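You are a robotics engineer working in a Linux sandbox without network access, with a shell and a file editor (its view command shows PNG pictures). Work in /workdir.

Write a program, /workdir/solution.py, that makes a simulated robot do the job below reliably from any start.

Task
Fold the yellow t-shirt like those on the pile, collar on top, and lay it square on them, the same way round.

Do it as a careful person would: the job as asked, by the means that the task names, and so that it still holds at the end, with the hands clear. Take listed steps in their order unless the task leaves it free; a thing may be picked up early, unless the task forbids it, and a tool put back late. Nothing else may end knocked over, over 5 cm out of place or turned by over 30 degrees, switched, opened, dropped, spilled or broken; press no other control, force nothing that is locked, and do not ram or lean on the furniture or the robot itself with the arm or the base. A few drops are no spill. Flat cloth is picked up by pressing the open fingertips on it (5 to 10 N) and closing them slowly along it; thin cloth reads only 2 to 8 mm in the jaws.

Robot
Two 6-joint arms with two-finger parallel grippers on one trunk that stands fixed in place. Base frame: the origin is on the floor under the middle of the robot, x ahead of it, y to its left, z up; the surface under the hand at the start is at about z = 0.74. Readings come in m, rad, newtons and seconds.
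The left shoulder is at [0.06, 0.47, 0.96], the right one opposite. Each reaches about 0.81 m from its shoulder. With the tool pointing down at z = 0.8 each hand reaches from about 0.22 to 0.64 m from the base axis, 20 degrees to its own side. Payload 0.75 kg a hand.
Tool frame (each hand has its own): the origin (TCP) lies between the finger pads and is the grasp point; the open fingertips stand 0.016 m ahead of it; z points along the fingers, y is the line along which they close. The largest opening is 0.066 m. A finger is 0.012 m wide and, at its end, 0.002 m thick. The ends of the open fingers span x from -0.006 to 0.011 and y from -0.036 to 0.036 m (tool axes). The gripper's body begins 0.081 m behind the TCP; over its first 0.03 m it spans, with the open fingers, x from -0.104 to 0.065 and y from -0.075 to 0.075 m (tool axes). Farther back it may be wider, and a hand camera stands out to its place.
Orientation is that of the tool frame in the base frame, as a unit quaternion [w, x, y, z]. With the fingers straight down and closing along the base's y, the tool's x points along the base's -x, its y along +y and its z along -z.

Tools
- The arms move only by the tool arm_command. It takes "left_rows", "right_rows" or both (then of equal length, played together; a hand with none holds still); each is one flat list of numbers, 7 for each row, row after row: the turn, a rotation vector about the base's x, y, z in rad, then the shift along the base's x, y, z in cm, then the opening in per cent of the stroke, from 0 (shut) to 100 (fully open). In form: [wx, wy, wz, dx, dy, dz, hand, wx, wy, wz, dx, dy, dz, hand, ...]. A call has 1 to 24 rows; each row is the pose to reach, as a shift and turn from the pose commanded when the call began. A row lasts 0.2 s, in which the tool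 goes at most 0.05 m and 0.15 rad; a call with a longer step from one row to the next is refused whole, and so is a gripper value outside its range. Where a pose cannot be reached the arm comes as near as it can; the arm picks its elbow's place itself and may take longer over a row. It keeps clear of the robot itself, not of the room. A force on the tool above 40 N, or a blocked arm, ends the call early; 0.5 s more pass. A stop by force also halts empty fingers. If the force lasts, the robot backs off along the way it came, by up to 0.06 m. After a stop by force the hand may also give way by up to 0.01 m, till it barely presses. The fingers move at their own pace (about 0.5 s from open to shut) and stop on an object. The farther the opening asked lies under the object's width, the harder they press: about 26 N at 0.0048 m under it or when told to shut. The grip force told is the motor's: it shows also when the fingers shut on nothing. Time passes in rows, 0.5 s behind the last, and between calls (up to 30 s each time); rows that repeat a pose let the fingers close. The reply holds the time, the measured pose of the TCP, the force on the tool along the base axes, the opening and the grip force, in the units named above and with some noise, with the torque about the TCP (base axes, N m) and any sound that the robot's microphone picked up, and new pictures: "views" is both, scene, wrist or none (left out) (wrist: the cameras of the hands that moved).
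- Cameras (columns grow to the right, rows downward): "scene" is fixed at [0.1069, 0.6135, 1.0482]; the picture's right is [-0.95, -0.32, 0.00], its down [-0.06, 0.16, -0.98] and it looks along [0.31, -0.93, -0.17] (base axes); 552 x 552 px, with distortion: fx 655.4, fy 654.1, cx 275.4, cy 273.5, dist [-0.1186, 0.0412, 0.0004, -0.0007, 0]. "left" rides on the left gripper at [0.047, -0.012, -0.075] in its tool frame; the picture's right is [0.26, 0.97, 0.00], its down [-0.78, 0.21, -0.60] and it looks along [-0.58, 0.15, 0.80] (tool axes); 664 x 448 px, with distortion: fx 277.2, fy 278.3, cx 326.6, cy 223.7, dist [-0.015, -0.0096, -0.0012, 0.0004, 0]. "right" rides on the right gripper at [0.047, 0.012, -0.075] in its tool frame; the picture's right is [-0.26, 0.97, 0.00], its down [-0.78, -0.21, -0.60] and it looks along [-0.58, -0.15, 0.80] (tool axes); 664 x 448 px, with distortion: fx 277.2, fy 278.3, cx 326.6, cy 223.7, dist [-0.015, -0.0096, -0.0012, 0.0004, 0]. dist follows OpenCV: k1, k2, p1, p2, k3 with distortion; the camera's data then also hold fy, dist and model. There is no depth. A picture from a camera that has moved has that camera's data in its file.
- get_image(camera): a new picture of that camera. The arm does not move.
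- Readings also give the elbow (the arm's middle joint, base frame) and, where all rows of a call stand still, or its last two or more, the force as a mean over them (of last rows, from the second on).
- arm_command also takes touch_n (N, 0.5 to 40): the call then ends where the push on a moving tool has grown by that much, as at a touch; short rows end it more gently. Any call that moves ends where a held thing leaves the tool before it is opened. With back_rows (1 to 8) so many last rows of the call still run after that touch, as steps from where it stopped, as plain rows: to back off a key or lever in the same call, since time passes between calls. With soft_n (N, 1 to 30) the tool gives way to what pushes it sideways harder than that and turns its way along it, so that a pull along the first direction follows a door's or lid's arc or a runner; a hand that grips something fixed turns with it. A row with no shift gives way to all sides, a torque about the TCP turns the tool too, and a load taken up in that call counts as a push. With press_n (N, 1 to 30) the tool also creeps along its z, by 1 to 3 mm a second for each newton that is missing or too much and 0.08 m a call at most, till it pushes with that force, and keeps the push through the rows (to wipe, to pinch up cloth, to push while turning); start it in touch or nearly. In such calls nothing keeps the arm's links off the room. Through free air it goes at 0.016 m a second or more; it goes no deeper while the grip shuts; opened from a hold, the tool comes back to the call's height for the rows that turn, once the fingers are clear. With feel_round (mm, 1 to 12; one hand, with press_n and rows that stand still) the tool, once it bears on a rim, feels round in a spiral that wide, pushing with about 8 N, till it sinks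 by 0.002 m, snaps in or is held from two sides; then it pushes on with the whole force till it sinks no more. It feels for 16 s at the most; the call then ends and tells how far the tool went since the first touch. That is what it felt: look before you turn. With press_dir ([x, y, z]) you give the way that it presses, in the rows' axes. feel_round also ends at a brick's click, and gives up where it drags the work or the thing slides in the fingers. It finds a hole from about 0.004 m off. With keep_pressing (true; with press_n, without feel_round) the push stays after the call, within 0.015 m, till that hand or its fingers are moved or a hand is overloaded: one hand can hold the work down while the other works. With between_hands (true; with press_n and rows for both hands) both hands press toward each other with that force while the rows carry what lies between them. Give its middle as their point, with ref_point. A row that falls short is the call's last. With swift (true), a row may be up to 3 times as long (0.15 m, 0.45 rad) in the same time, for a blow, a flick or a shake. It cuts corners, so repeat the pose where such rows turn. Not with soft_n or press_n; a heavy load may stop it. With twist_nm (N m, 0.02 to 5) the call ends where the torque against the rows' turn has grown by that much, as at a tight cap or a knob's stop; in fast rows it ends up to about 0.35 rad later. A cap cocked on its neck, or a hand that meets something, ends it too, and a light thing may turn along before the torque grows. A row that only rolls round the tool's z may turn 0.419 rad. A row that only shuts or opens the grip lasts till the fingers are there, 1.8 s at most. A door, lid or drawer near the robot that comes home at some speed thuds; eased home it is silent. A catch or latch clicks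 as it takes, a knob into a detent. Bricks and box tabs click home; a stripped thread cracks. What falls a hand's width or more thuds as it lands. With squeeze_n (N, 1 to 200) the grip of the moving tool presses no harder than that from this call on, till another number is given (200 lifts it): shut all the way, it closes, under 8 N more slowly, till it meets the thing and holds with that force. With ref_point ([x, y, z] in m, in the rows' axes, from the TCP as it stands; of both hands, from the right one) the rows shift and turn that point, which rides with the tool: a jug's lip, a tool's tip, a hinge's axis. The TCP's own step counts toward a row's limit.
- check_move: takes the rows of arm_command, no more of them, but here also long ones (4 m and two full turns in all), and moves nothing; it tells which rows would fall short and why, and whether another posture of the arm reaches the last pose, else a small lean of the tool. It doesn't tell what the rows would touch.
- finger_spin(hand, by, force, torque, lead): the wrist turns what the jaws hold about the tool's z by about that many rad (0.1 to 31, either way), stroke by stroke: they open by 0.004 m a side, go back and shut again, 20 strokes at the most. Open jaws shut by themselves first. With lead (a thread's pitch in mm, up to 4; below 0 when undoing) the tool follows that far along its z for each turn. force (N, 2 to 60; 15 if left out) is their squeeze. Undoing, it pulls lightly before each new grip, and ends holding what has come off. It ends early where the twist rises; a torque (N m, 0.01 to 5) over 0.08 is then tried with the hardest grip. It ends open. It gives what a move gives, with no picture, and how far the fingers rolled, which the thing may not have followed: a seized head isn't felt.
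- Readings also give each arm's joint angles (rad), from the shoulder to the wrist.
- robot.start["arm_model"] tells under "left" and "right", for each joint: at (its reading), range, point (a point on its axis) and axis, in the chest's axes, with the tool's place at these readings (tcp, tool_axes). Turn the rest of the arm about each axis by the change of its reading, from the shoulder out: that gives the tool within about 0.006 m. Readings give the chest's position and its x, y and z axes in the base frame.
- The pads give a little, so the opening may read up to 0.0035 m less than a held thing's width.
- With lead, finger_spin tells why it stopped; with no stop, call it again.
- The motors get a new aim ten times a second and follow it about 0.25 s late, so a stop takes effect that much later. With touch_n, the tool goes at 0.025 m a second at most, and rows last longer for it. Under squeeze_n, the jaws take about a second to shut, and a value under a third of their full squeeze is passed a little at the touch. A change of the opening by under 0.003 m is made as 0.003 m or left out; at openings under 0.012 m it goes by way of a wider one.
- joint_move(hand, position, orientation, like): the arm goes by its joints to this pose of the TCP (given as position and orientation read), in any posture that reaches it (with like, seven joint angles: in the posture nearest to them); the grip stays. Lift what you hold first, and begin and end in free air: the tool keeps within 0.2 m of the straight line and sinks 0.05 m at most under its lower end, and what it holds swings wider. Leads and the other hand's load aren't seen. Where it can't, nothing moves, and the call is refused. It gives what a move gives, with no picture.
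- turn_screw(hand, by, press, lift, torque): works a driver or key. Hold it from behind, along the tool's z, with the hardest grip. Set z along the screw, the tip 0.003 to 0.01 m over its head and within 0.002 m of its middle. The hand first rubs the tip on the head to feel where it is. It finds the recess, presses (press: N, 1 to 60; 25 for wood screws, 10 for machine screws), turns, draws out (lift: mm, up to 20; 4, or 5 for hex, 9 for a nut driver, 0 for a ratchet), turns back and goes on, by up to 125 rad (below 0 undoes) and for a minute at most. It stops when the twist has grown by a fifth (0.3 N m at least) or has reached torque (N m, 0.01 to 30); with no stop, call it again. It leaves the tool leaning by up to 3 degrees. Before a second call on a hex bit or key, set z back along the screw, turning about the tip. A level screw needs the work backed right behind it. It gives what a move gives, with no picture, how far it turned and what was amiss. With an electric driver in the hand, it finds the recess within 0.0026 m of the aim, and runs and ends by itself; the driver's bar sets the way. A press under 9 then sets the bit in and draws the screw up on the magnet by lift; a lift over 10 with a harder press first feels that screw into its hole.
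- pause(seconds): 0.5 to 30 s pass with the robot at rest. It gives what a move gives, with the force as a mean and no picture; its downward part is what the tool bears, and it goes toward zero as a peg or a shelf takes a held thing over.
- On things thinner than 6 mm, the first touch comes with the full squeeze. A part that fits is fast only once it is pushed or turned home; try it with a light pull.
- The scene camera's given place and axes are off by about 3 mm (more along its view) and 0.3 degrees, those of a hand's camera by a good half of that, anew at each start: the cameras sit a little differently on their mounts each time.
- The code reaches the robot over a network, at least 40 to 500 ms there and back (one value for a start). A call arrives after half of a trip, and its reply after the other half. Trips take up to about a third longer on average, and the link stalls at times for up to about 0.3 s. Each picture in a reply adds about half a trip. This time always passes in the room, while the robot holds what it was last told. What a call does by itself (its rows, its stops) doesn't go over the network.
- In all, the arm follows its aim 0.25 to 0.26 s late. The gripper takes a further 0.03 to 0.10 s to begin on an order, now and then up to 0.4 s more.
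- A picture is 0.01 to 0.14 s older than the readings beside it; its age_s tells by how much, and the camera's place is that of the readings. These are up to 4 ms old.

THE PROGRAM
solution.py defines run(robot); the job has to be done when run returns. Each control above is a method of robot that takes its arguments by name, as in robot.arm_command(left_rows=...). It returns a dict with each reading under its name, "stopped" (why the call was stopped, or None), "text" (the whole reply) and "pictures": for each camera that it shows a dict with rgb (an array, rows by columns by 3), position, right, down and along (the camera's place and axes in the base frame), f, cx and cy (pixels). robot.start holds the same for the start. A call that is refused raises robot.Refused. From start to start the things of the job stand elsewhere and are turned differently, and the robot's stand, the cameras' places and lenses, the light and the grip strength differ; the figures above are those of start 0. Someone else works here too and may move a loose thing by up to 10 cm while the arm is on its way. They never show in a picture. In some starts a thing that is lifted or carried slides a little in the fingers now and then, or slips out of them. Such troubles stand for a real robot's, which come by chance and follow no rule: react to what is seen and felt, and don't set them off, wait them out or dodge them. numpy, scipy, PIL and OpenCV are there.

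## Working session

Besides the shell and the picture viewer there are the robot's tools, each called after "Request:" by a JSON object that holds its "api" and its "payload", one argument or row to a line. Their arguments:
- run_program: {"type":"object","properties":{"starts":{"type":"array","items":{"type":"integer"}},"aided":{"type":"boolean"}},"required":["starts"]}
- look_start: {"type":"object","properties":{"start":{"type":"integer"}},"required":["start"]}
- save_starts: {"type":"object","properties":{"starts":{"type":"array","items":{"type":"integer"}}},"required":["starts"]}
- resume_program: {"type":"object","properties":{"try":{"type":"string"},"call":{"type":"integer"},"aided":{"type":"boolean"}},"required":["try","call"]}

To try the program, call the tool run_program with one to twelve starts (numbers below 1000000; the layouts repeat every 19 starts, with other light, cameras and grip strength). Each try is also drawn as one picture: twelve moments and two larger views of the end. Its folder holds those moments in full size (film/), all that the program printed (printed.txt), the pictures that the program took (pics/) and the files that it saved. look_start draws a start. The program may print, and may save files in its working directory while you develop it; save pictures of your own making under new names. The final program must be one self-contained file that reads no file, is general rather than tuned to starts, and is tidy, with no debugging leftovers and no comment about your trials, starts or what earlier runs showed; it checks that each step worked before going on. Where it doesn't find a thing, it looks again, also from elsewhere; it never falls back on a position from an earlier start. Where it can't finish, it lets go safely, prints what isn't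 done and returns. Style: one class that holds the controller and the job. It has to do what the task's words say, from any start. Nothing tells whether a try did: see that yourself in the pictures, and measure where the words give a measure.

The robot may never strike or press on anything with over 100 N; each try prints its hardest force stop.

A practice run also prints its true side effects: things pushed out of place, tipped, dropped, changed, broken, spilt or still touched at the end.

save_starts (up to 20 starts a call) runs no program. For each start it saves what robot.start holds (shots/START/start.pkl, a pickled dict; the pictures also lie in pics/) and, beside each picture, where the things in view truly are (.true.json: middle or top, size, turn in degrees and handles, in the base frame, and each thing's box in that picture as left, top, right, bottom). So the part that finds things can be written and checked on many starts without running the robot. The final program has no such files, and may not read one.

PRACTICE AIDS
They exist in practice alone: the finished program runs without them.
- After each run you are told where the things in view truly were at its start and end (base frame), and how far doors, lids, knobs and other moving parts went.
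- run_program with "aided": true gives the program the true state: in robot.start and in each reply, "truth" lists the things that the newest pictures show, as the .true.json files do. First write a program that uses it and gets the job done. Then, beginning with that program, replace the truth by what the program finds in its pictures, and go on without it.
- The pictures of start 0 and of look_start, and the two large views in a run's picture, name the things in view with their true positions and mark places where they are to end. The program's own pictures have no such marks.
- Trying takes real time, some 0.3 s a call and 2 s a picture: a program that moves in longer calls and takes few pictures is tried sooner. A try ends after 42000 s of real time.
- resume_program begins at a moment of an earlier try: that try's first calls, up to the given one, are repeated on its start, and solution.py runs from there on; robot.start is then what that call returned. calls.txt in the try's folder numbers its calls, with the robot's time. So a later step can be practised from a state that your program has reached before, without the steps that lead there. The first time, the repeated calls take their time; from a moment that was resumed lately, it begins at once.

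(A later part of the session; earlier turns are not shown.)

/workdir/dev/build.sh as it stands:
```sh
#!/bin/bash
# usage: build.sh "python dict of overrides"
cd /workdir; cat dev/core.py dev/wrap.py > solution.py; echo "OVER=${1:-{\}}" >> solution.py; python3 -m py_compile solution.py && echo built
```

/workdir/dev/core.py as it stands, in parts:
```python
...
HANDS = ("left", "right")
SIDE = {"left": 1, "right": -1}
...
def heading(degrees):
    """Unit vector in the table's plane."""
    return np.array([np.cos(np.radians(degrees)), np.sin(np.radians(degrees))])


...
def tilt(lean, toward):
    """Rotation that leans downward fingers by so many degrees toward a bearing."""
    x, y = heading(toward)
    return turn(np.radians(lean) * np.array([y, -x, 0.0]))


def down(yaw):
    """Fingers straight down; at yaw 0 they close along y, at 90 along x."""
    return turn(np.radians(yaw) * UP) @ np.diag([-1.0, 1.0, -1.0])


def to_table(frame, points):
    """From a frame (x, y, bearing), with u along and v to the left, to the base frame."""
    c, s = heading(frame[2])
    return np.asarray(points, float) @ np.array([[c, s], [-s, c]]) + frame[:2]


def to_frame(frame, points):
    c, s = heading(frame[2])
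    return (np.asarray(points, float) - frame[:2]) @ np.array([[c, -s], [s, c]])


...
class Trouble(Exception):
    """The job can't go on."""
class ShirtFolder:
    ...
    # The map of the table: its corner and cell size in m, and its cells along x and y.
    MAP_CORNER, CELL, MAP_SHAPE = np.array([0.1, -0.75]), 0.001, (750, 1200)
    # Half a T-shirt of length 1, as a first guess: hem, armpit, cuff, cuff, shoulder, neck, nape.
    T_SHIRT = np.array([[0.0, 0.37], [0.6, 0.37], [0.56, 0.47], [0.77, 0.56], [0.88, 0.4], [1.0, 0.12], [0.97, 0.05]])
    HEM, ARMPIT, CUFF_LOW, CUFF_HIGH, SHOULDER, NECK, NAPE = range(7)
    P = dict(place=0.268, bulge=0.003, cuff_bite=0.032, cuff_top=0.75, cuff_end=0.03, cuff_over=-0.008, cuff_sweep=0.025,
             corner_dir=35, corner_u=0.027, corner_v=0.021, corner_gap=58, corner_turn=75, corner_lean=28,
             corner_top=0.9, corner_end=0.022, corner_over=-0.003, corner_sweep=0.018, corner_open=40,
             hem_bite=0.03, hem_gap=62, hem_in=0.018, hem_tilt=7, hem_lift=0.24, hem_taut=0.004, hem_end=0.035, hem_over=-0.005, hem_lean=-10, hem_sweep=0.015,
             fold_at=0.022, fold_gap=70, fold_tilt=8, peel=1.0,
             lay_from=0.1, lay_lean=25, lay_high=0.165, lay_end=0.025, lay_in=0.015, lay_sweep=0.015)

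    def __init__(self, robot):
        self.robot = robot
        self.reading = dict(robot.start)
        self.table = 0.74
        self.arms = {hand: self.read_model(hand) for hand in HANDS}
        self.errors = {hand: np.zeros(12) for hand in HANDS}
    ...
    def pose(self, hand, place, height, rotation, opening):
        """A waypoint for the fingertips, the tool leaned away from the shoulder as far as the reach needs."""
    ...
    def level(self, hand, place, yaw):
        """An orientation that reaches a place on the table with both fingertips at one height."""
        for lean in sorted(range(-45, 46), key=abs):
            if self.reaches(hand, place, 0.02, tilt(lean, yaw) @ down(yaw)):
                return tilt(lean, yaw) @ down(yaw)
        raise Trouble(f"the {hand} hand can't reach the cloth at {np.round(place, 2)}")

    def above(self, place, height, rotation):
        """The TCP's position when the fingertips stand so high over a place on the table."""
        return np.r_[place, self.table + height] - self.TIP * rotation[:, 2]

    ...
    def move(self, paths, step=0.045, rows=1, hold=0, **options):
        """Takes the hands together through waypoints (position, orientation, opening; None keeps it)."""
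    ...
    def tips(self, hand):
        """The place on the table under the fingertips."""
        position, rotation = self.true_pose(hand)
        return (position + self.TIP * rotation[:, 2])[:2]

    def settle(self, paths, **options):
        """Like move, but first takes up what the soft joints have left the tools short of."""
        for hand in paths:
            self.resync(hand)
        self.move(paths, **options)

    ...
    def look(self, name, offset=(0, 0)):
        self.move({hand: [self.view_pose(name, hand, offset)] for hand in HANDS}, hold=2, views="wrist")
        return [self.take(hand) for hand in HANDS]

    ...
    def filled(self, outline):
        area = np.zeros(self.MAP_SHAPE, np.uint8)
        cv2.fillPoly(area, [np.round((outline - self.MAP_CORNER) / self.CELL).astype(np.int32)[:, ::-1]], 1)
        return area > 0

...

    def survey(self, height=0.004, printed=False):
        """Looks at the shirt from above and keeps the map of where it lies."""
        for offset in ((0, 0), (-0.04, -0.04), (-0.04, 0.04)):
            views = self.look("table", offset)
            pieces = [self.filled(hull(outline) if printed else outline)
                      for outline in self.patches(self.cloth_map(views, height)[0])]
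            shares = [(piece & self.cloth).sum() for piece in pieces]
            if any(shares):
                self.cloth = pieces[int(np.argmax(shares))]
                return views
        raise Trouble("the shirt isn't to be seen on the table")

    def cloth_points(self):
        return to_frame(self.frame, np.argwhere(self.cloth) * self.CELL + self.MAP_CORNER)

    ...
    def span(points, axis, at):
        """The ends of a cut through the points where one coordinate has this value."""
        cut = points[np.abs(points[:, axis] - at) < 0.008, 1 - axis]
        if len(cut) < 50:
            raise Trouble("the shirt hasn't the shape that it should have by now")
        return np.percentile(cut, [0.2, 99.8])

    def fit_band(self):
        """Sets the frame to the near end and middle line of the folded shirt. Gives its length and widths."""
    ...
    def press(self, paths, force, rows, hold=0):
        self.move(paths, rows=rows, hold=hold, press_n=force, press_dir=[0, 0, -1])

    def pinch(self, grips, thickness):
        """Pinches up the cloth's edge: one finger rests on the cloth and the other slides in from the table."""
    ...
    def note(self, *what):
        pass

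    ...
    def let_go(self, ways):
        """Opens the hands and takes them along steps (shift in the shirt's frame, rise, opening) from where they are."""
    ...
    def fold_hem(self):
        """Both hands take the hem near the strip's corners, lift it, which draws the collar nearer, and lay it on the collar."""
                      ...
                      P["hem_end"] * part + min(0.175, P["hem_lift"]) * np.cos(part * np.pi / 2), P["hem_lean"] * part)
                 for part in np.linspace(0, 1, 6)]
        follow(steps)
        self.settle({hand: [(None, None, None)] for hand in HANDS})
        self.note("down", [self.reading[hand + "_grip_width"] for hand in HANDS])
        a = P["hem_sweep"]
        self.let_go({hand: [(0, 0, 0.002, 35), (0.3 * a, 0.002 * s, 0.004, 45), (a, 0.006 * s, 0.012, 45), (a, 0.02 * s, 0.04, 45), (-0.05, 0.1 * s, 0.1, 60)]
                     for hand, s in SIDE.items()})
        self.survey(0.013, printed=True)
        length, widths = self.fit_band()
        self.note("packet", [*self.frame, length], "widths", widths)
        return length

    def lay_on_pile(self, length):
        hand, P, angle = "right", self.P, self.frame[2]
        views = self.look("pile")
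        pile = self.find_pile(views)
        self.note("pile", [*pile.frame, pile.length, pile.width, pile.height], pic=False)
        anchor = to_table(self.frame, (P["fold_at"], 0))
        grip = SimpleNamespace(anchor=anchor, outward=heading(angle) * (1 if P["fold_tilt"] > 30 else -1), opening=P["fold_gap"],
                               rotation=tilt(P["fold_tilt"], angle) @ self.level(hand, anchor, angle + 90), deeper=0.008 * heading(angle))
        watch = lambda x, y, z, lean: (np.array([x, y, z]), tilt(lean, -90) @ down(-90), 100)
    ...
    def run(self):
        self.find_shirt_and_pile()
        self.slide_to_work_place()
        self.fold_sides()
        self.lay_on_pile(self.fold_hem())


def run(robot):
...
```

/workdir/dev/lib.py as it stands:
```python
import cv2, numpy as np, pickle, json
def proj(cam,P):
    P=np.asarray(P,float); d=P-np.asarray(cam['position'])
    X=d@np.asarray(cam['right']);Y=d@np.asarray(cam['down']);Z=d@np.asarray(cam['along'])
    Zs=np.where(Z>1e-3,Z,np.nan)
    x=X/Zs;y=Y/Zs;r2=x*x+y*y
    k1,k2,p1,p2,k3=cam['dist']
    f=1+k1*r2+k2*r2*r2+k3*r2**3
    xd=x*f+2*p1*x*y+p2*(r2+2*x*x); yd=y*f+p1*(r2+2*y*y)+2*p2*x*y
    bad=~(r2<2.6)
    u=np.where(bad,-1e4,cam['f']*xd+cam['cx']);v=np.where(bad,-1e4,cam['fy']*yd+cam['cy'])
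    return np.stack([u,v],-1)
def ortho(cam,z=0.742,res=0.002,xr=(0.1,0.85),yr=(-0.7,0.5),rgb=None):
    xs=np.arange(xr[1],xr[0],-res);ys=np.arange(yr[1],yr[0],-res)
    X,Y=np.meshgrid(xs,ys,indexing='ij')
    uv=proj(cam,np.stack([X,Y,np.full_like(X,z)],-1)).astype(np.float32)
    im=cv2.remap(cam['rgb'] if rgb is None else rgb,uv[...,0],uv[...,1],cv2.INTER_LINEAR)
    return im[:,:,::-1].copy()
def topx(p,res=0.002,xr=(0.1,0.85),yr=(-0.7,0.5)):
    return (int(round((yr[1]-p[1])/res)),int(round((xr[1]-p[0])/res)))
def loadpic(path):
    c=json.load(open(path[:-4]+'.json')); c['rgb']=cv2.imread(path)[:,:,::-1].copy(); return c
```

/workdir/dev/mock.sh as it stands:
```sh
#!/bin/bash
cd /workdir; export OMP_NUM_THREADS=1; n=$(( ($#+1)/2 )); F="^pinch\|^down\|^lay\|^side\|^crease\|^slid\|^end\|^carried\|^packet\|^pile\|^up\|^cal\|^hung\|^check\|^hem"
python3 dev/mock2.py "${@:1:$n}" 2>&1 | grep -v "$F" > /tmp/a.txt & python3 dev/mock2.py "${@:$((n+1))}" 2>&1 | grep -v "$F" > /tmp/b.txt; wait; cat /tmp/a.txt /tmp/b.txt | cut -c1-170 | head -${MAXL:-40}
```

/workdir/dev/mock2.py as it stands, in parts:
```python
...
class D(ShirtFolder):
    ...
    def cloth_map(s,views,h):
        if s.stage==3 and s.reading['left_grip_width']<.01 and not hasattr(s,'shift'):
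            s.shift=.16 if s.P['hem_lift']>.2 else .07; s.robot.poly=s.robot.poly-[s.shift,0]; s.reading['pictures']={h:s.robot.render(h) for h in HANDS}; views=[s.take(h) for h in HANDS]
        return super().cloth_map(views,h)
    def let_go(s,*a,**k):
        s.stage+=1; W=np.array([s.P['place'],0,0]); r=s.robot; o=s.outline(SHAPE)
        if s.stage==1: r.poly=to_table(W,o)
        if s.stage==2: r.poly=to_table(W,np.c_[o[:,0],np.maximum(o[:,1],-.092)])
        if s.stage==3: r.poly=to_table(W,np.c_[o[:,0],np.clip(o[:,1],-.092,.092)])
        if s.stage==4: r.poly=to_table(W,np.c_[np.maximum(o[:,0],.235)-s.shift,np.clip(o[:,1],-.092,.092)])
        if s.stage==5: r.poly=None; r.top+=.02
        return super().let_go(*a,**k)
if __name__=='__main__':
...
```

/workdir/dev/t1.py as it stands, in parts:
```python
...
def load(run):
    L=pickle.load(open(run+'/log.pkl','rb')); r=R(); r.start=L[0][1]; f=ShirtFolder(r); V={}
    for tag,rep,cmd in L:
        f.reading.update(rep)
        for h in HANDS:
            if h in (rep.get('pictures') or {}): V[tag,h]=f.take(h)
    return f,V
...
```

View /workdir/dev/s.png

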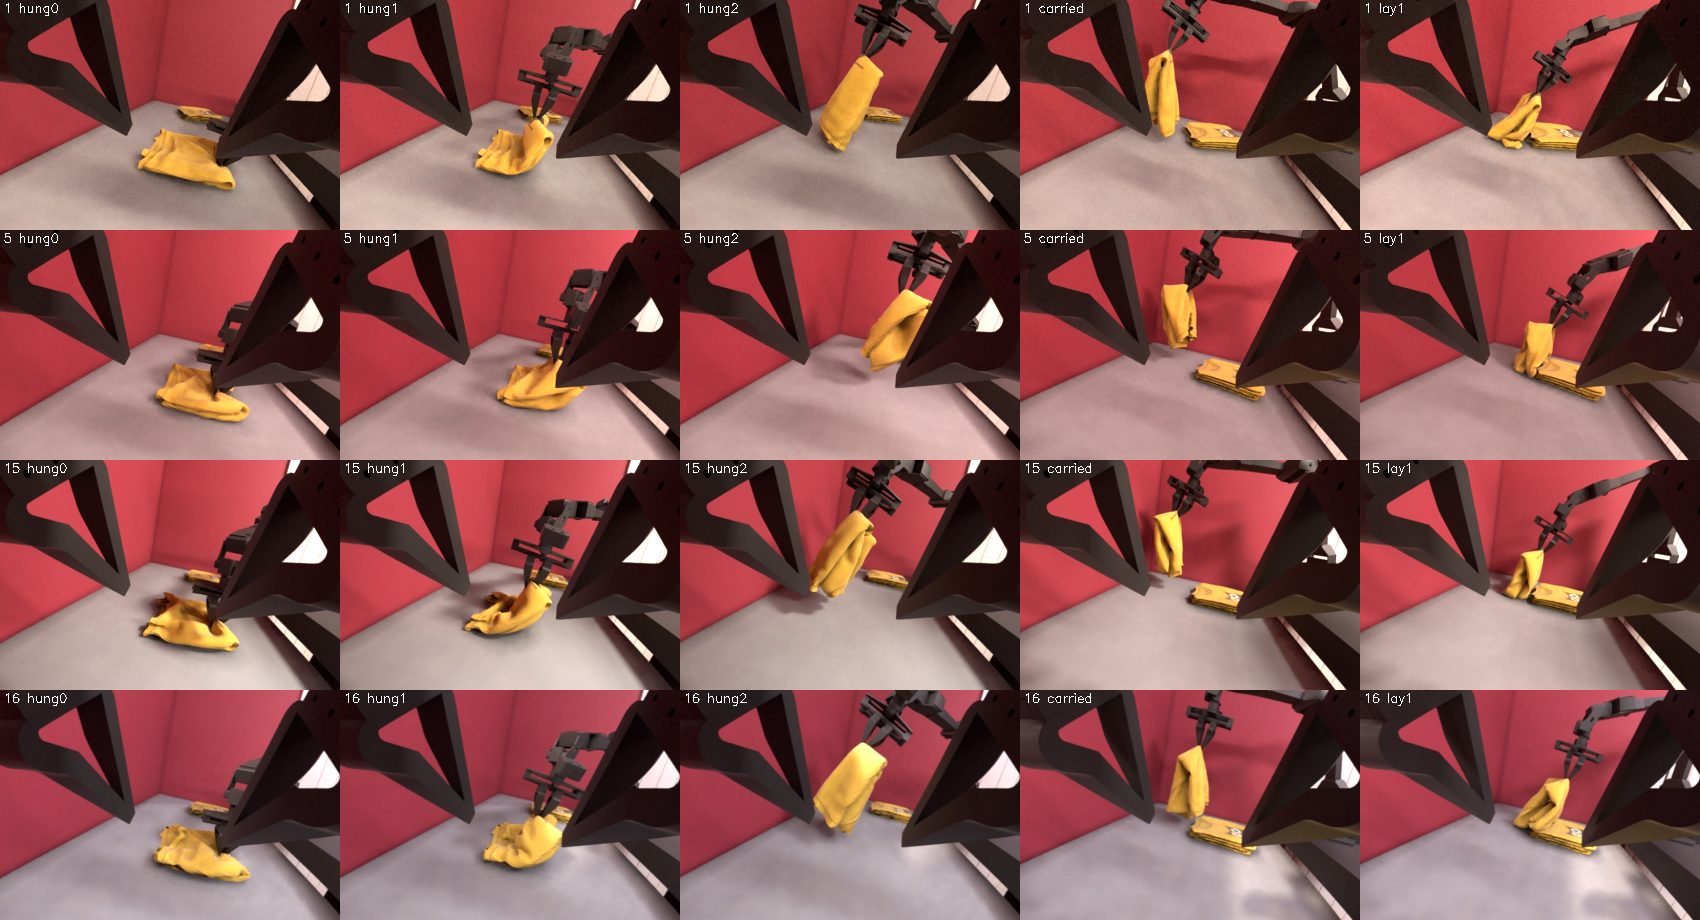

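```bash
cd /workdir && OMP_NUM_THREADS=1 python3 dev/cal_view.py '013_*' 330 packet:left:.32,.66,-.145,.115:.02 /6
```

```text
(no output)
```

View /workdir/dev/s.png

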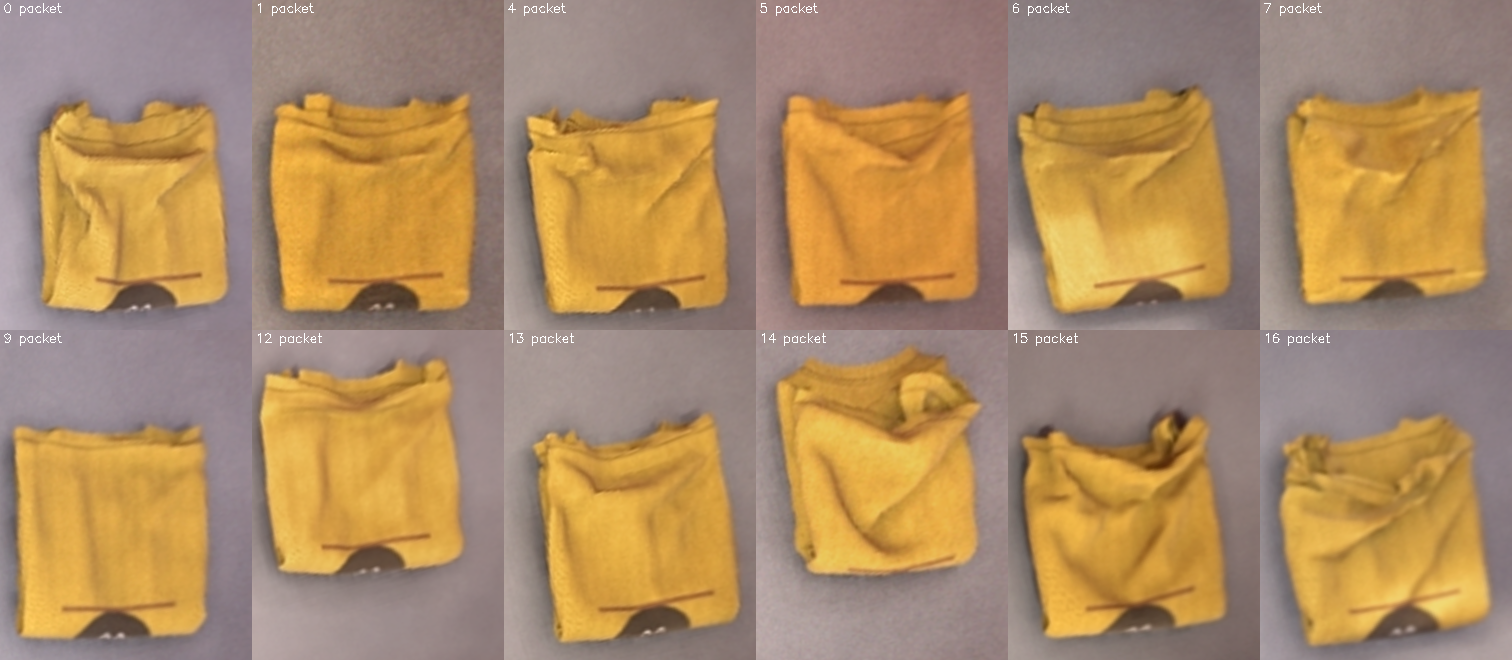

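```bash
cd /workdir && sed -n 268,312p dev/core.py; python3 - <<'E'
import pickle,numpy as np
s=pickle.load(open('/workdir/shots/1/start.pkl','rb'))
print(np.round(s['arm_model']['right']['range'],2))
E
grep -A12 "== packet" runs/013_start15/trace.txt | cut -c1-170 | head -40;  grep -B9 "== pinch4" runs/013_start15/trace.txt | cut -c1-170
```

```text
        lens = np.array([[picture["f"], 0, picture["cx"]], [0, picture["fy"], picture["cy"]], [0, 0, 1]])
        rgb = cv2.undistort(picture["rgb"], lens, np.array(picture["dist"], float)).astype(np.float32)
        _, green, blue = cv2.split(cv2.GaussianBlur(rgb, (0, 0), 0.8))
        view = SimpleNamespace(hand=hand, joints=self.joints(hand), lens=lens, grey=green,
                               position=np.array(picture["position"]),
                               axes=np.array([picture[axis] for axis in ("right", "down", "along")]),
                               yellow=np.clip((green - blue) / (green + blue + 10) / 0.44, 0, 1) * (green > 40))
        view.tcp, view.tool = self.read_pose(hand)
        view.free = np.zeros(green.shape, np.uint8)
        view.free[6:-6, 6:-6] = 1
        for side in (1, -1):
            finger = (self.FINGER + [0, self.reading[hand + "_grip_width"] / 2, 0]) * [1, side, 1]
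            seen = (finger @ view.tool.T + view.tcp - view.position) @ view.axes.T
            pixels = seen[:, :2] / np.maximum(seen[:, 2:], 0.003) * lens.diagonal()[:2] + lens[:2, 2]
            cv2.fillConvexPoly(view.free, cv2.convexHull(pixels.astype(np.int32)), 0)
        return view

    def look(self, name, offset=(0, 0)):
        self.move({hand: [self.view_pose(name, hand, offset)] for hand in HANDS}, hold=2, views="wrist")
        return [self.take(hand) for hand in HANDS]

    def camera(self, view, errors=None):
        """Where the camera truly stood, and its axes as rows."""
        errors = self.errors[view.hand] if errors is None else errors
        shift, twist = self.tool_error(view.hand, view.joints, errors)
        return view.tcp + shift + twist @ (view.position - view.tcp + view.tool @ errors[9:]), view.axes @ twist.T

    def from_above(self, view, image, height):
        """A picture redrawn on the map of the table as if all in it lay at this height."""
        position, axes = self.camera(view)
        corner = np.r_[self.MAP_CORNER, self.table + height] - position
        warp = view.lens @ axes @ np.array([[0, self.CELL, corner[0]], [self.CELL, 0, corner[1]], [0, 0, corner[2]]])
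        flat = cv2.warpPerspective(image.astype(np.float32), warp, self.MAP_SHAPE[::-1],
                                   flags=cv2.INTER_LINEAR | cv2.WARP_INVERSE_MAP)
        rows, columns = np.ogrid[:self.MAP_SHAPE[0], :self.MAP_SHAPE[1]]
        return flat * (warp[2, 0] * columns + warp[2, 1] * rows + warp[2, 2] > 0.02)

    def cloth_map(self, views, height):
        """The cells that all the views that see them show yellow, and the cells that are seen at all."""
        cloth, seen = np.ones(self.MAP_SHAPE, bool), np.zeros(self.MAP_SHAPE, bool)
        for view in views:
            free = self.from_above(view, view.free, height) > 0.99
            cloth &= (self.from_above(view, view.yellow, height) > 0.5) | ~free
            seen |= free
        return cloth & seen, seen
[[-3.05  3.05]
 [-1.82  1.22]
 [ 0.    0.  ]
 [ 0.03  3.11]
 [-3.05  3.05]
 [-1.83  2.2 ]
 [-3.05  3.05]]
== packet t=96 [0.352,-0.015,4.848,0.214] widths [0.182,0.186,0.19,0.193,0.196,0.196,0.192]
t=98.9 real=3472 rows=12 {'views': 'wrist'} stop=None
   l tip=[0.379 0.186 0.474] aim-p=[-5.  2. -2.] dR=[ 0. -2.  1.] F=[-7.2, 4.0, -4.9] w=0.0657
   r tip=[ 0.363 -0.341  0.486] aim-p=[-4. -3. -5.] dR=[-1. -0.  0.] F=[-6.6, 0.9, -4.2] w=0.0657
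== pile t=99 [0.389,-0.444,-1.162,0.222,0.184,0.035]
t=104.5 real=3489 rows=17 {} stop=None
   r tip=[ 0.392 -0.09   0.222] aim-p=[-3. -2. -2.] dR=[ 1. -2. -1.] F=[-7.2, -7.8, -2.4] w=0.0598
   l tip=[0.493 0.247 0.175] aim-p=[-4.  3. -7.] dR=[-1. -1.  1.] F=[-0.1, -0.1, 2.5] w=0.0657
t=106.6 real=3496 rows=7 {'views': 'wrist'} stop=None
   r tip=[ 0.362 -0.016  0.06 ] aim-p=[-2.  2. -0.] dR=[ 2. -2. -1.] F=[-5.8, -8.4, 1.0] w=0.0598
t=107.7 real=3511 rows=2 {} stop=None
   r tip=[ 0.364 -0.01   0.017] aim-p=[-3. -4. -4.] dR=[-1.  0. -0.] F=[1.6, 1.5, 3.3] w=0.0598
t=110.1 real=3712 rows=6 {'press_n': 7, 'press_dir': [0, 0, -1]} stop=None
   l tip=[0.493 0.247 0.175] aim-p=[-4.  3. -7.] dR=[-1. -1.  1.] F=[-0.1, -0.1, 2.5] w=0.0657
t=106.6 real=3496 rows=7 {'views': 'wrist'} stop=None
   r tip=[ 0.362 -0.016  0.06 ] aim-p=[-2.  2. -0.] dR=[ 2. -2. -1.] F=[-5.8, -8.4, 1.0] w=0.0598
t=107.7 real=3511 rows=2 {} stop=None
   r tip=[ 0.364 -0.01   0.017] aim-p=[-3. -4. -4.] dR=[-1.  0. -0.] F=[1.6, 1.5, 3.3] w=0.0598
t=110.1 real=3712 rows=6 {'press_n': 7, 'press_dir': [0, 0, -1]} stop=None
   r tip=[ 0.367 -0.009  0.006] aim-p=[-5. -5. -5.] dR=[-1.  1.  0.] F=[-2.4, -3.1, 10.4] w=0.0563
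t=112.3 real=3913 rows=8 {'press_n': 7, 'press_dir': [0, 0, -1]} stop=None
   r tip=[ 0.385 -0.002  0.006] aim-p=[  5. -10.  -5.] dR=[-1.  1. -1.] F=[-9.3, -10.8, 8.5] w=0.0084
== pinch4 t=112 [0.0084]
```

```bash
cd /workdir && cp dev/core.py dev/core_013.py && python3 - <<'E'
s=open('dev/core.py').read()
s=s.replace("hem_bite=0.03, hem_gap=62","hem_bite=0.022, hem_gap=62")
s=s.replace("""             fold_at=0.022, fold_gap=70, fold_tilt=8, peel=1.0,""","""             steps=("flip", "spin", "drag"), flip_bite=0.024, flip_gap=70, flip_in=0.022, flip_end=0.035,
             edge_bite=0.03, edge_gap=80, edge_tilt=8, edge_u=0.003, drag_high=0.08, drag_end=0.025, drag_in=0.015, drag_sweep=0.015, roll_top=0.12,
             fold_at=0.038, fold_gap=88, fold_tilt=8, peel=1.0,""")
s=s.replace("""    def lay_on_pile(self, length):""","""    def measure_packet(self, tag):
        self.survey(0.013, printed=True)
        length, widths = self.fit_band()
        self.note(tag, [*self.frame, length], "widths", widths[::2])
        self.packet = SimpleNamespace(length=length, width=np.median(widths), middle=to_table(self.frame, (length / 2, 0)))

    def expect(self, middle, angle):
        self.frame = np.r_[middle - heading(angle) * self.packet.length / 2, angle]
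        self.cloth = self.filled(to_table(np.r_[middle, angle], 0.1 * np.array([[1, 1], [1, -1], [-1, -1], [-1, 1]])))

    def flip(self):
        P, angle, points, length = self.P, self.frame[2], self.cloth_points(), self.packet.length
        right, left = self.span(points, 0, 0.03)
        spread = max((left - right) / 2 - P["flip_in"], 0.055)
        grips, spots = {}, {}

        def turned(hand, lean):
            return tilt(lean, angle) @ tilt(20, angle - 90 * SIDE[hand]) @ down(angle + 90 * SIDE[hand])

        for hand in HANDS:
            v = (left + right) / 2 + SIDE[hand] * spread
            spots[hand] = np.array([self.span(points, 1, v)[0] + P["flip_bite"], v])
            grips[hand] = SimpleNamespace(anchor=to_table(self.frame, spots[hand]), outward=-heading(angle), opening=P["flip_gap"],
                                          rotation=turned(hand, 8), deeper=0.008 * heading(angle))
        self.move({hand: [self.pose(hand, to_table(self.frame, spots[hand] + [0.02, 0.07 * SIDE[hand]]), 0.15, grip.rotation, 66)]
                   for hand, grip in grips.items()})
        if not self.pinch(grips, 0.02):
            raise Trouble("no grip")
        spread += P["hem_taut"]

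        def both(u, height, lean):
            return {hand: self.pose(hand, to_table(self.frame, (u, SIDE[hand] * spread)), height, turned(hand, lean), 0) for hand in HANDS}

        def follow(steps, **options):
            self.move({hand: [step[hand] for step in steps] for hand in HANDS}, step=0.032, **options)

        follow([both(0.03, 0.06, 8), both(0.02, 0.17, 10), both(-0.04, length + 0.025, 15), both(-0.07, length + 0.02, 15)], hold=2)
        self.note("flip1", [self.reading[hand + "_grip_width"] for hand in HANDS])
        follow([both(-0.03, length - 0.02, 10), both(0.05, 0.13, 0), both(0.13, 0.07, -5), both(0.165, P["flip_end"], -10)])
        self.settle({hand: [(None, None, None)] for hand in HANDS})
        self.note("flip2")
        a = P["hem_sweep"]
        self.let_go({hand: [(0, 0, 0.002, 35), (0.3 * a, 0.002 * s, 0.004, 45), (a, 0.006 * s, 0.012, 45), (a, 0.02 * s, 0.04, 45), (-0.05, 0.1 * s, 0.1, 60)]
                     for hand, s in SIDE.items()})
        self.expect(to_table(self.frame, (0.07, 0)), angle)
        self.measure_packet("flipped")

    def shove(self, to, by, yaw):
        hand, start, angle = "right", self.packet.middle, self.frame[2]
        at = lambda part, height: (self.above(start + part * (to - start), height, rotation(part)), rotation(part), 100)
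        rotation = lambda part: self.level(hand, start + part * (to - start), yaw + part * by)
        self.move({hand: [self.pose(hand, start - [0, 0.08], 0.22, down(yaw / 2), 100), at(0, 0.07)]})
        self.settle({hand: [at(0, 0.018)]}, step=0.025)
        self.press({hand: [(None, None, None)]}, 3, rows=4)
        height = self.aim[hand][0][2] + self.TIP * self.aim[hand][1][2, 2] - self.table
        self.move({hand: [at(part, height) for part in (0.25, 0.5, 0.75, 1)]}, step=0.03, hold=1, press_n=3, press_dir=[0, 0, -1])
        self.note("shoved")
        self.settle({hand: [at(1, 0.07), self.pose(hand, to - [0.02, 0.05], 0.2, down((yaw + by) / 2), 100)]})
        self.expect(to, (angle + by + 90) % 180 - 90)
        self.measure_packet("spun")

    def spin(self):
        by = self.pile.frame[2] - self.frame[2] - 180
        self.shove(np.array([0.39, -0.12]), by, -by / 2)

    def stage(self):
        self.shove(to_table(self.pile.frame, (0, 0.24)), self.pile.frame[2] - self.frame[2], 0)

    def take_edge(self, side):
        hand, P, angle = "right", self.P, self.frame[2]
        u = self.packet.length / 2 + P["edge_u"]
        edge = self.span(self.cloth_points(), 0, u)[(side + 1) // 2]
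        anchor = to_table(self.frame, (u, edge - side * P["edge_bite"]))
        grip = SimpleNamespace(anchor=anchor, outward=heading(angle + 90 * side), opening=P["edge_gap"],
                               rotation=tilt(P["edge_tilt"], angle - 90 * side) @ self.level(hand, anchor, angle), deeper=-0.008 * heading(angle + 90 * side))
        self.move({hand: [self.pose(hand, anchor, 0.16, down(angle), 88)], "left": [(np.array([0.36, 0.24, 1.02]), tilt(55, -100) @ down(-20), 100)]})
        if not self.pinch({hand: grip}, 0.03):
            raise Trouble("no grip")
        return to_frame(self.pile.frame, self.tips(hand))

    def over_pile(self, steps, tag):
        hand, pile = "right", self.pile
        self.move({hand: [self.pose(hand, to_table(pile.frame, (u, v)), height, down(pile.frame[2]), 0) for u, v, height in steps],
                   "left": [(None, None, None)] * len(steps)}, step=0.025, views="wrist")
        self.note(tag, [self.reading[hand + "_grip_width"]])

    def put_down(self):
        hand, P, pile = "right", self.P, self.pile
        end, u, a = -self.packet.width / 2 + P["drag_in"], P["edge_u"], P["drag_sweep"]
        self.over_pile([(u, end + 0.05, max(P["drag_high"], pile.height + 0.045)), (u, end, pile.height + P["drag_end"])], "lay3")
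        self.settle({hand: [(None, None, None)]})
        self.frame = pile.frame
        self.let_go({hand: [(0, 0, 0.001, 35), (0, -0.3 * a, 0.002, 45), (0, -a, 0.008, 45), (0, -a, 0.04, 45), (0, 0, 0.14, 100)]})
        self.look("pile")
        self.note("end")

    def drag(self):
        P, high = self.P, self.P["drag_high"]
        u, v = self.take_edge(-1)
        self.over_pile([(u, v - 0.015, 0.045), (P["edge_u"] * 0.5 + u / 2, (v + 0.11) / 2, high), (P["edge_u"], 0.11, high)], "lay1")
        self.over_pile([(P["edge_u"], 0.03, high)], "lay2")
        self.put_down()

    def roll(self):
        P, top = self.P, self.P["roll_top"]
        u, v = self.take_edge(1)
        self.over_pile([(u, v - 0.015, 0.05), (u, v - 0.07, 0.85 * top), (u, v - 0.14, top)], "lay1")
        self.over_pile([(P["edge_u"], v - 0.22, top + 0.01), (P["edge_u"], 0.03, max(0.75 * top, 0.1))], "lay2")
        self.put_down()

    def hang(self):
        self.lay_on_pile(self.packet.length)

    def lay_on_pile(self, length):""")
s=s.replace("""        self.survey(0.013, printed=True)
        length, widths = self.fit_band()
        self.note("packet", [*self.frame, length], "widths", widths)
        return length
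""","""        self.measure_packet("packet")
""")
s=s.replace("""        self.lay_on_pile(self.fold_hem())""","""        self.fold_hem()
        for step in self.P["steps"]:
            getattr(self, step)()""")
open('dev/core.py','w').write(s)
m=open('dev/mock2.py').read()
m=m.replace("        if s.stage==5: r.poly=None; r.top+=.02\n","")
m=m.replace("    def let_go(s,*a,**k):","    def expect(s,m,a):\n        super().expect(m,a); s.robot.poly=to_table(np.r_[m,a],[[.107,.092],[.107,-.092],[-.107,-.092],[-.107,.092]])\n    def let_go(s,*a,**k):")
m=m.replace("s.shift=.16 if","s.shift=.16 if")
open('dev/mock2.py','w').write(m)
E
dev/build.sh "{0:dict(steps=['hang']),13:dict(steps=['hang'],hem_bite=.019),1:{},4:dict(drag_high=.10,edge_bite=.022,edge_gap=70),5:dict(drag_high=.065,edge_bite=.038,edge_gap=88,flip_bite=.03,flip_gap=80),6:dict(drag_high=.09,hem_bite=.019),7:dict(steps=['drag']),16:dict(steps=['drag'],drag_high=.10,edge_bite=.024,edge_gap=70,hem_bite=.025),9:dict(steps=['stage','roll'],roll_top=.10),12:dict(steps=['stage','roll'],roll_top=.14),14:dict(steps=['stage','roll'],roll_top=.19,hem_bite=.019),15:dict(steps=['stage','roll'],edge_bite=.038,edge_gap=88)}"; sed -i 's/\\|^hem"/\\|^hem\\|^flip\\|^shoved"/' dev/mock.sh; MAXL=70 dev/mock.sh 1 4 5 6 7 9 12 14 15 16
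```

```text
built
spun t=115 call 54 [0.294, -0.162, 24.807, 0.205] widths [0.169, 0.169, 0.169, 0.169]
start 1 time 134.7 cpu 13
spun t=115 call 54 [0.282, -0.124, 2.988, 0.21] widths [0.167, 0.167, 0.167, 0.167]
start 4 time 134.7 cpu 12
spun t=116 call 54 [0.285, -0.099, -10.948, 0.209] widths [0.167, 0.168, 0.167, 0.168]
start 5 time 135.1 cpu 12
spun t=115 call 54 [0.282, -0.124, 3.035, 0.21] widths [0.167, 0.167, 0.167, 0.167]
start 6 time 134.3 cpu 13
start 7 time 97.2 cpu 10
Traceback (most recent call last):
  File "/workdir/dev/mock2.py", line 70, in <module>
    m=Mock(int(k)); t=time.process_time(); d=D(m); ns={}; exec(open('/workdir/solution.py').read().split('\n')[-2],ns); d.P={**d.P,**ns['OVER'].get('all',{}),**ns['OVER']
                                                                                                                                                                          
  File "/workdir/dev/core.py", line 882, in run
    getattr(self, step)()
    ~~~~~~~~~~~~~~~~~~~^^
TypeError: 'int' object is not callable
```

```bash
cd /workdir && sed -i 's/def stage(self)/def bring(self)/' dev/core.py && dev/build.sh "{0:dict(steps=['hang']),13:dict(steps=['hang'],hem_bite=.019),1:{},4:dict(drag_high=.10,edge_bite=.022,edge_gap=70),5:dict(drag_high=.065,edge_bite=.038,edge_gap=88,flip_bite=.03,flip_gap=80),6:dict(drag_high=.09,hem_bite=.019),7:dict(steps=['drag']),16:dict(steps=['drag'],drag_high=.10,edge_bite=.024,edge_gap=70,hem_bite=.025),9:dict(steps=['bring','roll'],roll_top=.10),12:dict(steps=['bring','roll'],roll_top=.14),14:dict(steps=['bring','roll'],roll_top=.19,hem_bite=.019),15:dict(steps=['bring','roll'],edge_bite=.038,edge_gap=88)}"; MAXL=70 dev/mock.sh 9 12 14 15 16 0
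```

```text
built
spun t=88 call 43 [0.259, -0.174, -1.917, 0.226] widths [0.103, 0.129, 0.154, 0.172]
start 9 time 108.2 cpu 10
spun t=88 call 43 [0.313, -0.165, -10.142, 0.217] widths [0.136, 0.151, 0.165, 0.168]
start 12 time 108.8 cpu 11
spun t=88 call 43 [0.206, -0.181, 3.153, 0.22] widths [0.098, 0.123, 0.147, 0.17]
start 14 time 109.4 cpu 10
spun t=88 call 43 [0.277, -0.162, -10.586, 0.22] widths [0.121, 0.136, 0.149, 0.163]
start 15 time 108.2 cpu 11
start 16 time 97.2 cpu 10
start 0 time 112.6 cpu 12
```

```bash
cd /workdir && python3 - <<'E'
s=open('dev/core.py').read()
s=s.replace("def survey(self, height=0.004, printed=False):","def survey(self, height=0.004, printed=False, name=\"table\"):")
s=s.replace("""            views = self.look("table", offset)
            pieces""","""            views = self.look(name, offset)
            pieces""")
s=s.replace("""        self.survey(0.013, printed=True)
        length, widths = self.fit_band()
        self.note(tag""","""        self.survey(0.013, printed=True, name="pile" if self.frame[1] < -0.08 else "table")
        length, widths = self.fit_band()
        self.note(tag""")
open('dev/core.py','w').write(s)
E
MAXL=70 dev/mock.sh 9 12 14 15 1 5
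```

```text
spun t=89 call 43 [0.27, -0.213, 11.886, 0.208] widths [0.168, 0.169, 0.168, 0.168]
start 9 time 110.8 cpu 10
spun t=89 call 43 [0.315, -0.185, -0.368, 0.213] widths [0.17, 0.173, 0.177, 0.18]
start 12 time 110.2 cpu 11
spun t=89 call 43 [0.216, -0.223, 16.901, 0.207] widths [0.169, 0.169, 0.169, 0.169]
start 14 time 111.8 cpu 10
spun t=89 call 43 [0.278, -0.191, -1.878, 0.211] widths [0.168, 0.169, 0.168, 0.168]
start 15 time 110.0 cpu 11
spun t=114 call 54 [0.297, -0.162, 24.842, 0.211] widths [0.17, 0.17, 0.17, 0.17]
start 1 time 135.9 cpu 12
spun t=116 call 54 [0.287, -0.099, -8.912, 0.211] widths [0.169, 0.172, 0.175, 0.178]
start 5 time 135.5 cpu 12
```

```bash
cd /workdir && dev/build.sh "{0:dict(steps=['hang']),13:dict(steps=['hang'],hem_bite=.019),1:{},4:dict(drag_high=.10,edge_bite=.022,edge_gap=70),5:dict(drag_high=.065,edge_bite=.038,edge_gap=88,flip_bite=.03,flip_gap=80),6:dict(drag_high=.09,hem_bite=.019),7:dict(steps=['drag']),16:dict(steps=['drag'],drag_high=.10,edge_bite=.024,edge_gap=70,hem_bite=.025),9:dict(steps=['bring','roll'],roll_top=.10),12:dict(steps=['bring','roll'],roll_top=.14),14:dict(steps=['bring','roll'],roll_top=.19,hem_bite=.019),15:dict(steps=['bring','roll'],edge_bite=.038,edge_gap=88)}"
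```

```text
built
```

Request:
{"api": "run_program", "payload": {
  "starts": [0,1,4,5,6,7,9,12,13,14,15,16]
}}

```text
start 0: the program ran to its end; ended at 170 s after 73 calls; force stops 0; side effects: none; picture: runs/014_start0/film.png
truly, at the start (base frame, m): yellow t-shirt middle [0.428, -0.022, 0.742], its own corners (two of the hem, then the upper outer ends) [[0.197, -0.189, 0.742], [0.197, 0.144, 0.742], [0.543, 0.23, 0.743], [0.543, -0.274, 0.743]], the middle of its top edge [0.631, -0.022, 0.742], 100% lying open; folded yellow t-shirt middle [0.365, -0.436, 0.771], turned -89.0 degrees; folded yellow t-shirt middle [0.376, -0.443, 0.75], turned -91.0 degrees
truly, at the end (base frame, m): yellow t-shirt middle [0.336, -0.432, 0.795], its own corners (two of the hem, then the upper outer ends) [[0.441, -0.366, 0.79], [0.451, -0.487, 0.794], [0.367, -0.373, 0.791], [0.378, -0.487, 0.797]], the middle of its top edge [0.432, -0.423, 0.786], 25% lying open

start 1: the program ran to its end; ended at 193 s after 87 calls; force stops 0; side effects: none; picture: runs/014_start1/film.png
truly, at the start (base frame, m): yellow t-shirt middle [0.428, -0.022, 0.742], its own corners (two of the hem, then the upper outer ends) [[0.197, -0.189, 0.742], [0.197, 0.144, 0.742], [0.543, 0.23, 0.743], [0.543, -0.274, 0.743]], the middle of its top edge [0.631, -0.022, 0.742], 100% lying open; folded yellow t-shirt middle [0.428, -0.442, 0.771], turned -65.0 degrees; folded yellow t-shirt middle [0.44, -0.446, 0.75], turned -68.0 degrees
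truly, at the end (base frame, m): yellow t-shirt middle [0.421, -0.448, 0.79], its own corners (two of the hem, then the upper outer ends) [[0.477, -0.329, 0.766], [0.506, -0.503, 0.783], [0.438, -0.399, 0.789], [0.483, -0.484, 0.798]], the middle of its top edge [0.529, -0.406, 0.783], 30% lying open

start 4: the program ran to its end; ended at 198 s after 92 calls; force stops 0; side effects: none; picture: runs/014_start4/film.png
truly, at the start (base frame, m): yellow t-shirt middle [0.428, -0.022, 0.742], its own corners (two of the hem, then the upper outer ends) [[0.197, -0.189, 0.742], [0.197, 0.144, 0.742], [0.543, 0.23, 0.743], [0.543, -0.274, 0.743]], the middle of its top edge [0.631, -0.022, 0.742], 100% lying open; folded yellow t-shirt middle [0.354, -0.459, 0.771], turned -87.0 degrees; folded yellow t-shirt middle [0.366, -0.465, 0.75], turned -90.0 degrees
truly, at the end (base frame, m): yellow t-shirt middle [0.356, -0.383, 0.78], its own corners (two of the hem, then the upper outer ends) [[0.342, -0.196, 0.746], [0.477, -0.335, 0.75], [0.4, -0.411, 0.798], [0.423, -0.332, 0.754]], the middle of its top edge [0.458, -0.436, 0.783], 37% lying open

start 5: the program ran to its end; ended at 197 s after 87 calls; force stops 0; side effects: none; picture: runs/014_start5/film.png
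truly, at the start (base frame, m): yellow t-shirt middle [0.428, -0.022, 0.742], its own corners (two of the hem, then the upper outer ends) [[0.197, -0.189, 0.742], [0.197, 0.144, 0.742], [0.543, 0.23, 0.743], [0.543, -0.274, 0.743]], the middle of its top edge [0.631, -0.022, 0.742], 100% lying open; folded yellow t-shirt middle [0.359, -0.391, 0.771], turned -101.0 degrees; folded yellow t-shirt middle [0.367, -0.404, 0.75], turned -104.0 degrees
truly, at the end (base frame, m): yellow t-shirt middle [0.347, -0.398, 0.79], its own corners (two of the hem, then the upper outer ends) [[0.474, -0.326, 0.786], [0.4, -0.52, 0.763], [0.38, -0.366, 0.787], [0.36, -0.469, 0.791]], the middle of its top edge [0.459, -0.44, 0.783], 33% lying open

start 6: the program ran to its end; ended at 189 s after 87 calls; force stops 0; side effects: none; picture: runs/014_start6/film.png
truly, at the start (base frame, m): yellow t-shirt middle [0.428, -0.022, 0.742], its own corners (two of the hem, then the upper outer ends) [[0.197, -0.189, 0.742], [0.197, 0.144, 0.742], [0.543, 0.23, 0.743], [0.543, -0.274, 0.743]], the middle of its top edge [0.631, -0.022, 0.742], 100% lying open; folded yellow t-shirt middle [0.411, -0.396, 0.771], turned -87.0 degrees; folded yellow t-shirt middle [0.423, -0.402, 0.75], turned -90.0 degrees
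truly, at the end (base frame, m): yellow t-shirt middle [0.4, -0.377, 0.789], its own corners (two of the hem, then the upper outer ends) [[0.487, -0.248, 0.752], [0.439, -0.462, 0.783], [0.429, -0.344, 0.787], [0.455, -0.412, 0.795]], the middle of its top edge [0.512, -0.391, 0.783], 32% lying open

start 7: the program ran to its end; ended at 114 s after 64 calls; force stops 0; side effects: none; picture: runs/014_start7/film.png
truly, at the start (base frame, m): yellow t-shirt middle [0.428, -0.022, 0.742], its own corners (two of the hem, then the upper outer ends) [[0.197, -0.189, 0.742], [0.197, 0.144, 0.742], [0.543, 0.23, 0.743], [0.543, -0.274, 0.743]], the middle of its top edge [0.631, -0.022, 0.742], 100% lying open; folded yellow t-shirt middle [0.338, -0.36, 0.771], turned -90.0 degrees; folded yellow t-shirt middle [0.349, -0.369, 0.75], turned -93.0 degrees
truly, at the end (base frame, m): yellow t-shirt middle [0.331, -0.361, 0.793], its own corners (two of the hem, then the upper outer ends) [[0.439, -0.403, 0.786], [0.449, -0.314, 0.777], [0.355, -0.423, 0.791], [0.355, -0.301, 0.788]], the middle of its top edge [0.431, -0.358, 0.783], 25% lying open

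start 9: the program ran to its end; ended at 135 s after 72 calls; force stops 0; side effects: none; picture: runs/014_start9/film.png
truly, at the start (base frame, m): yellow t-shirt middle [0.428, -0.022, 0.742], its own corners (two of the hem, then the upper outer ends) [[0.197, -0.189, 0.742], [0.197, 0.144, 0.742], [0.543, 0.23, 0.743], [0.543, -0.274, 0.743]], the middle of its top edge [0.631, -0.022, 0.742], 100% lying open; folded yellow t-shirt middle [0.42, -0.429, 0.771], turned -78.0 degrees; folded yellow t-shirt middle [0.433, -0.428, 0.75], turned -81.0 degrees
truly, at the end (base frame, m): yellow t-shirt middle [0.415, -0.343, 0.774], its own corners (two of the hem, then the upper outer ends) [[0.507, -0.283, 0.758], [0.479, -0.441, 0.796], [0.396, -0.306, 0.749], [0.437, -0.284, 0.761]], the middle of its top edge [0.439, -0.205, 0.742], 29% lying open

start 12: the program ran to its end; ended at 157 s after 72 calls; force stops 0; side effects: none; picture: runs/014_start12/film.png
truly, at the start (base frame, m): yellow t-shirt middle [0.428, -0.022, 0.742], its own corners (two of the hem, then the upper outer ends) [[0.197, -0.189, 0.742], [0.197, 0.144, 0.742], [0.543, 0.23, 0.743], [0.543, -0.274, 0.743]], the middle of its top edge [0.631, -0.022, 0.742], 100% lying open; folded yellow t-shirt middle [0.408, -0.432, 0.771], turned -93.0 degrees; folded yellow t-shirt middle [0.418, -0.443, 0.75], turned -95.0 degrees
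truly, at the end (base frame, m): yellow t-shirt middle [0.392, -0.428, 0.791], its own corners (two of the hem, then the upper outer ends) [[0.518, -0.362, 0.782], [0.505, -0.493, 0.808], [0.419, -0.375, 0.792], [0.409, -0.472, 0.791]], the middle of its top edge [0.491, -0.414, 0.788], 28% lying open

start 13: the program ran to its end; ended at 146 s after 72 calls; force stops 0; side effects: none; picture: runs/014_start13/film.png
truly, at the start (base frame, m): yellow t-shirt middle [0.428, -0.022, 0.742], its own corners (two of the hem, then the upper outer ends) [[0.197, -0.189, 0.742], [0.197, 0.144, 0.742], [0.543, 0.23, 0.743], [0.543, -0.274, 0.743]], the middle of its top edge [0.631, -0.022, 0.742], 100% lying open; folded yellow t-shirt middle [0.34, -0.441, 0.771], turned -66.0 degrees; folded yellow t-shirt middle [0.352, -0.445, 0.75], turned -68.0 degrees
truly, at the end (base frame, m): yellow t-shirt middle [0.333, -0.441, 0.796], its own corners (two of the hem, then the upper outer ends) [[0.386, -0.317, 0.766], [0.462, -0.47, 0.798], [0.356, -0.375, 0.8], [0.4, -0.476, 0.799]], the middle of its top edge [0.421, -0.407, 0.796], 26% lying open

start 14: the program ran to its end; ended at 158 s after 72 calls; force stops 0; side effects: none; picture: runs/014_start14/film.png
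truly, at the start (base frame, m): yellow t-shirt middle [0.428, -0.022, 0.742], its own corners (two of the hem, then the upper outer ends) [[0.197, -0.189, 0.742], [0.197, 0.144, 0.742], [0.543, 0.23, 0.743], [0.543, -0.274, 0.743]], the middle of its top edge [0.631, -0.022, 0.742], 100% lying open; folded yellow t-shirt middle [0.382, -0.425, 0.771], turned -73.0 degrees; folded yellow t-shirt middle [0.395, -0.425, 0.75], turned -75.0 degrees
truly, at the end (base frame, m): yellow t-shirt middle [0.368, -0.335, 0.775], its own corners (two of the hem, then the upper outer ends) [[0.417, -0.246, 0.749], [0.466, -0.471, 0.783], [0.354, -0.275, 0.751], [0.392, -0.255, 0.756]], the middle of its top edge [0.418, -0.2, 0.742], 30% lying open

start 15: the program ran to its end; ended at 150 s after 87 calls; force stops 0; side effects: none; picture: runs/014_start15/film.png
truly, at the start (base frame, m): yellow t-shirt middle [0.428, -0.022, 0.742], its own corners (two of the hem, then the upper outer ends) [[0.197, -0.189, 0.742], [0.197, 0.144, 0.742], [0.543, 0.23, 0.743], [0.543, -0.274, 0.743]], the middle of its top edge [0.631, -0.022, 0.742], 100% lying open; folded yellow t-shirt middle [0.374, -0.437, 0.771], turned -92.0 degrees; folded yellow t-shirt middle [0.384, -0.447, 0.75], turned -94.0 degrees
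truly, at the end (base frame, m): yellow t-shirt middle [0.37, -0.433, 0.794], its own corners (two of the hem, then the upper outer ends) [[0.512, -0.402, 0.791], [0.456, -0.482, 0.783], [0.389, -0.386, 0.792], [0.374, -0.491, 0.793]], the middle of its top edge [0.459, -0.441, 0.794], 28% lying open

start 16: the program ran to its end; ended at 132 s after 64 calls; force stops 0; side effects: none; picture: runs/014_start16/film.png
truly, at the start (base frame, m): yellow t-shirt middle [0.428, -0.022, 0.742], its own corners (two of the hem, then the upper outer ends) [[0.197, -0.189, 0.742], [0.197, 0.144, 0.742], [0.543, 0.23, 0.743], [0.543, -0.274, 0.743]], the middle of its top edge [0.631, -0.022, 0.742], 100% lying open; folded yellow t-shirt middle [0.402, -0.404, 0.771], turned -93.0 degrees; folded yellow t-shirt middle [0.412, -0.415, 0.75], turned -95.0 degrees
truly, at the end (base frame, m): yellow t-shirt middle [0.401, -0.317, 0.776], its own corners (two of the hem, then the upper outer ends) [[0.469, -0.393, 0.783], [0.481, -0.244, 0.756], [0.468, -0.294, 0.775], [0.357, -0.232, 0.746]], the middle of its top edge [0.465, -0.199, 0.742], 35% lying open
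```

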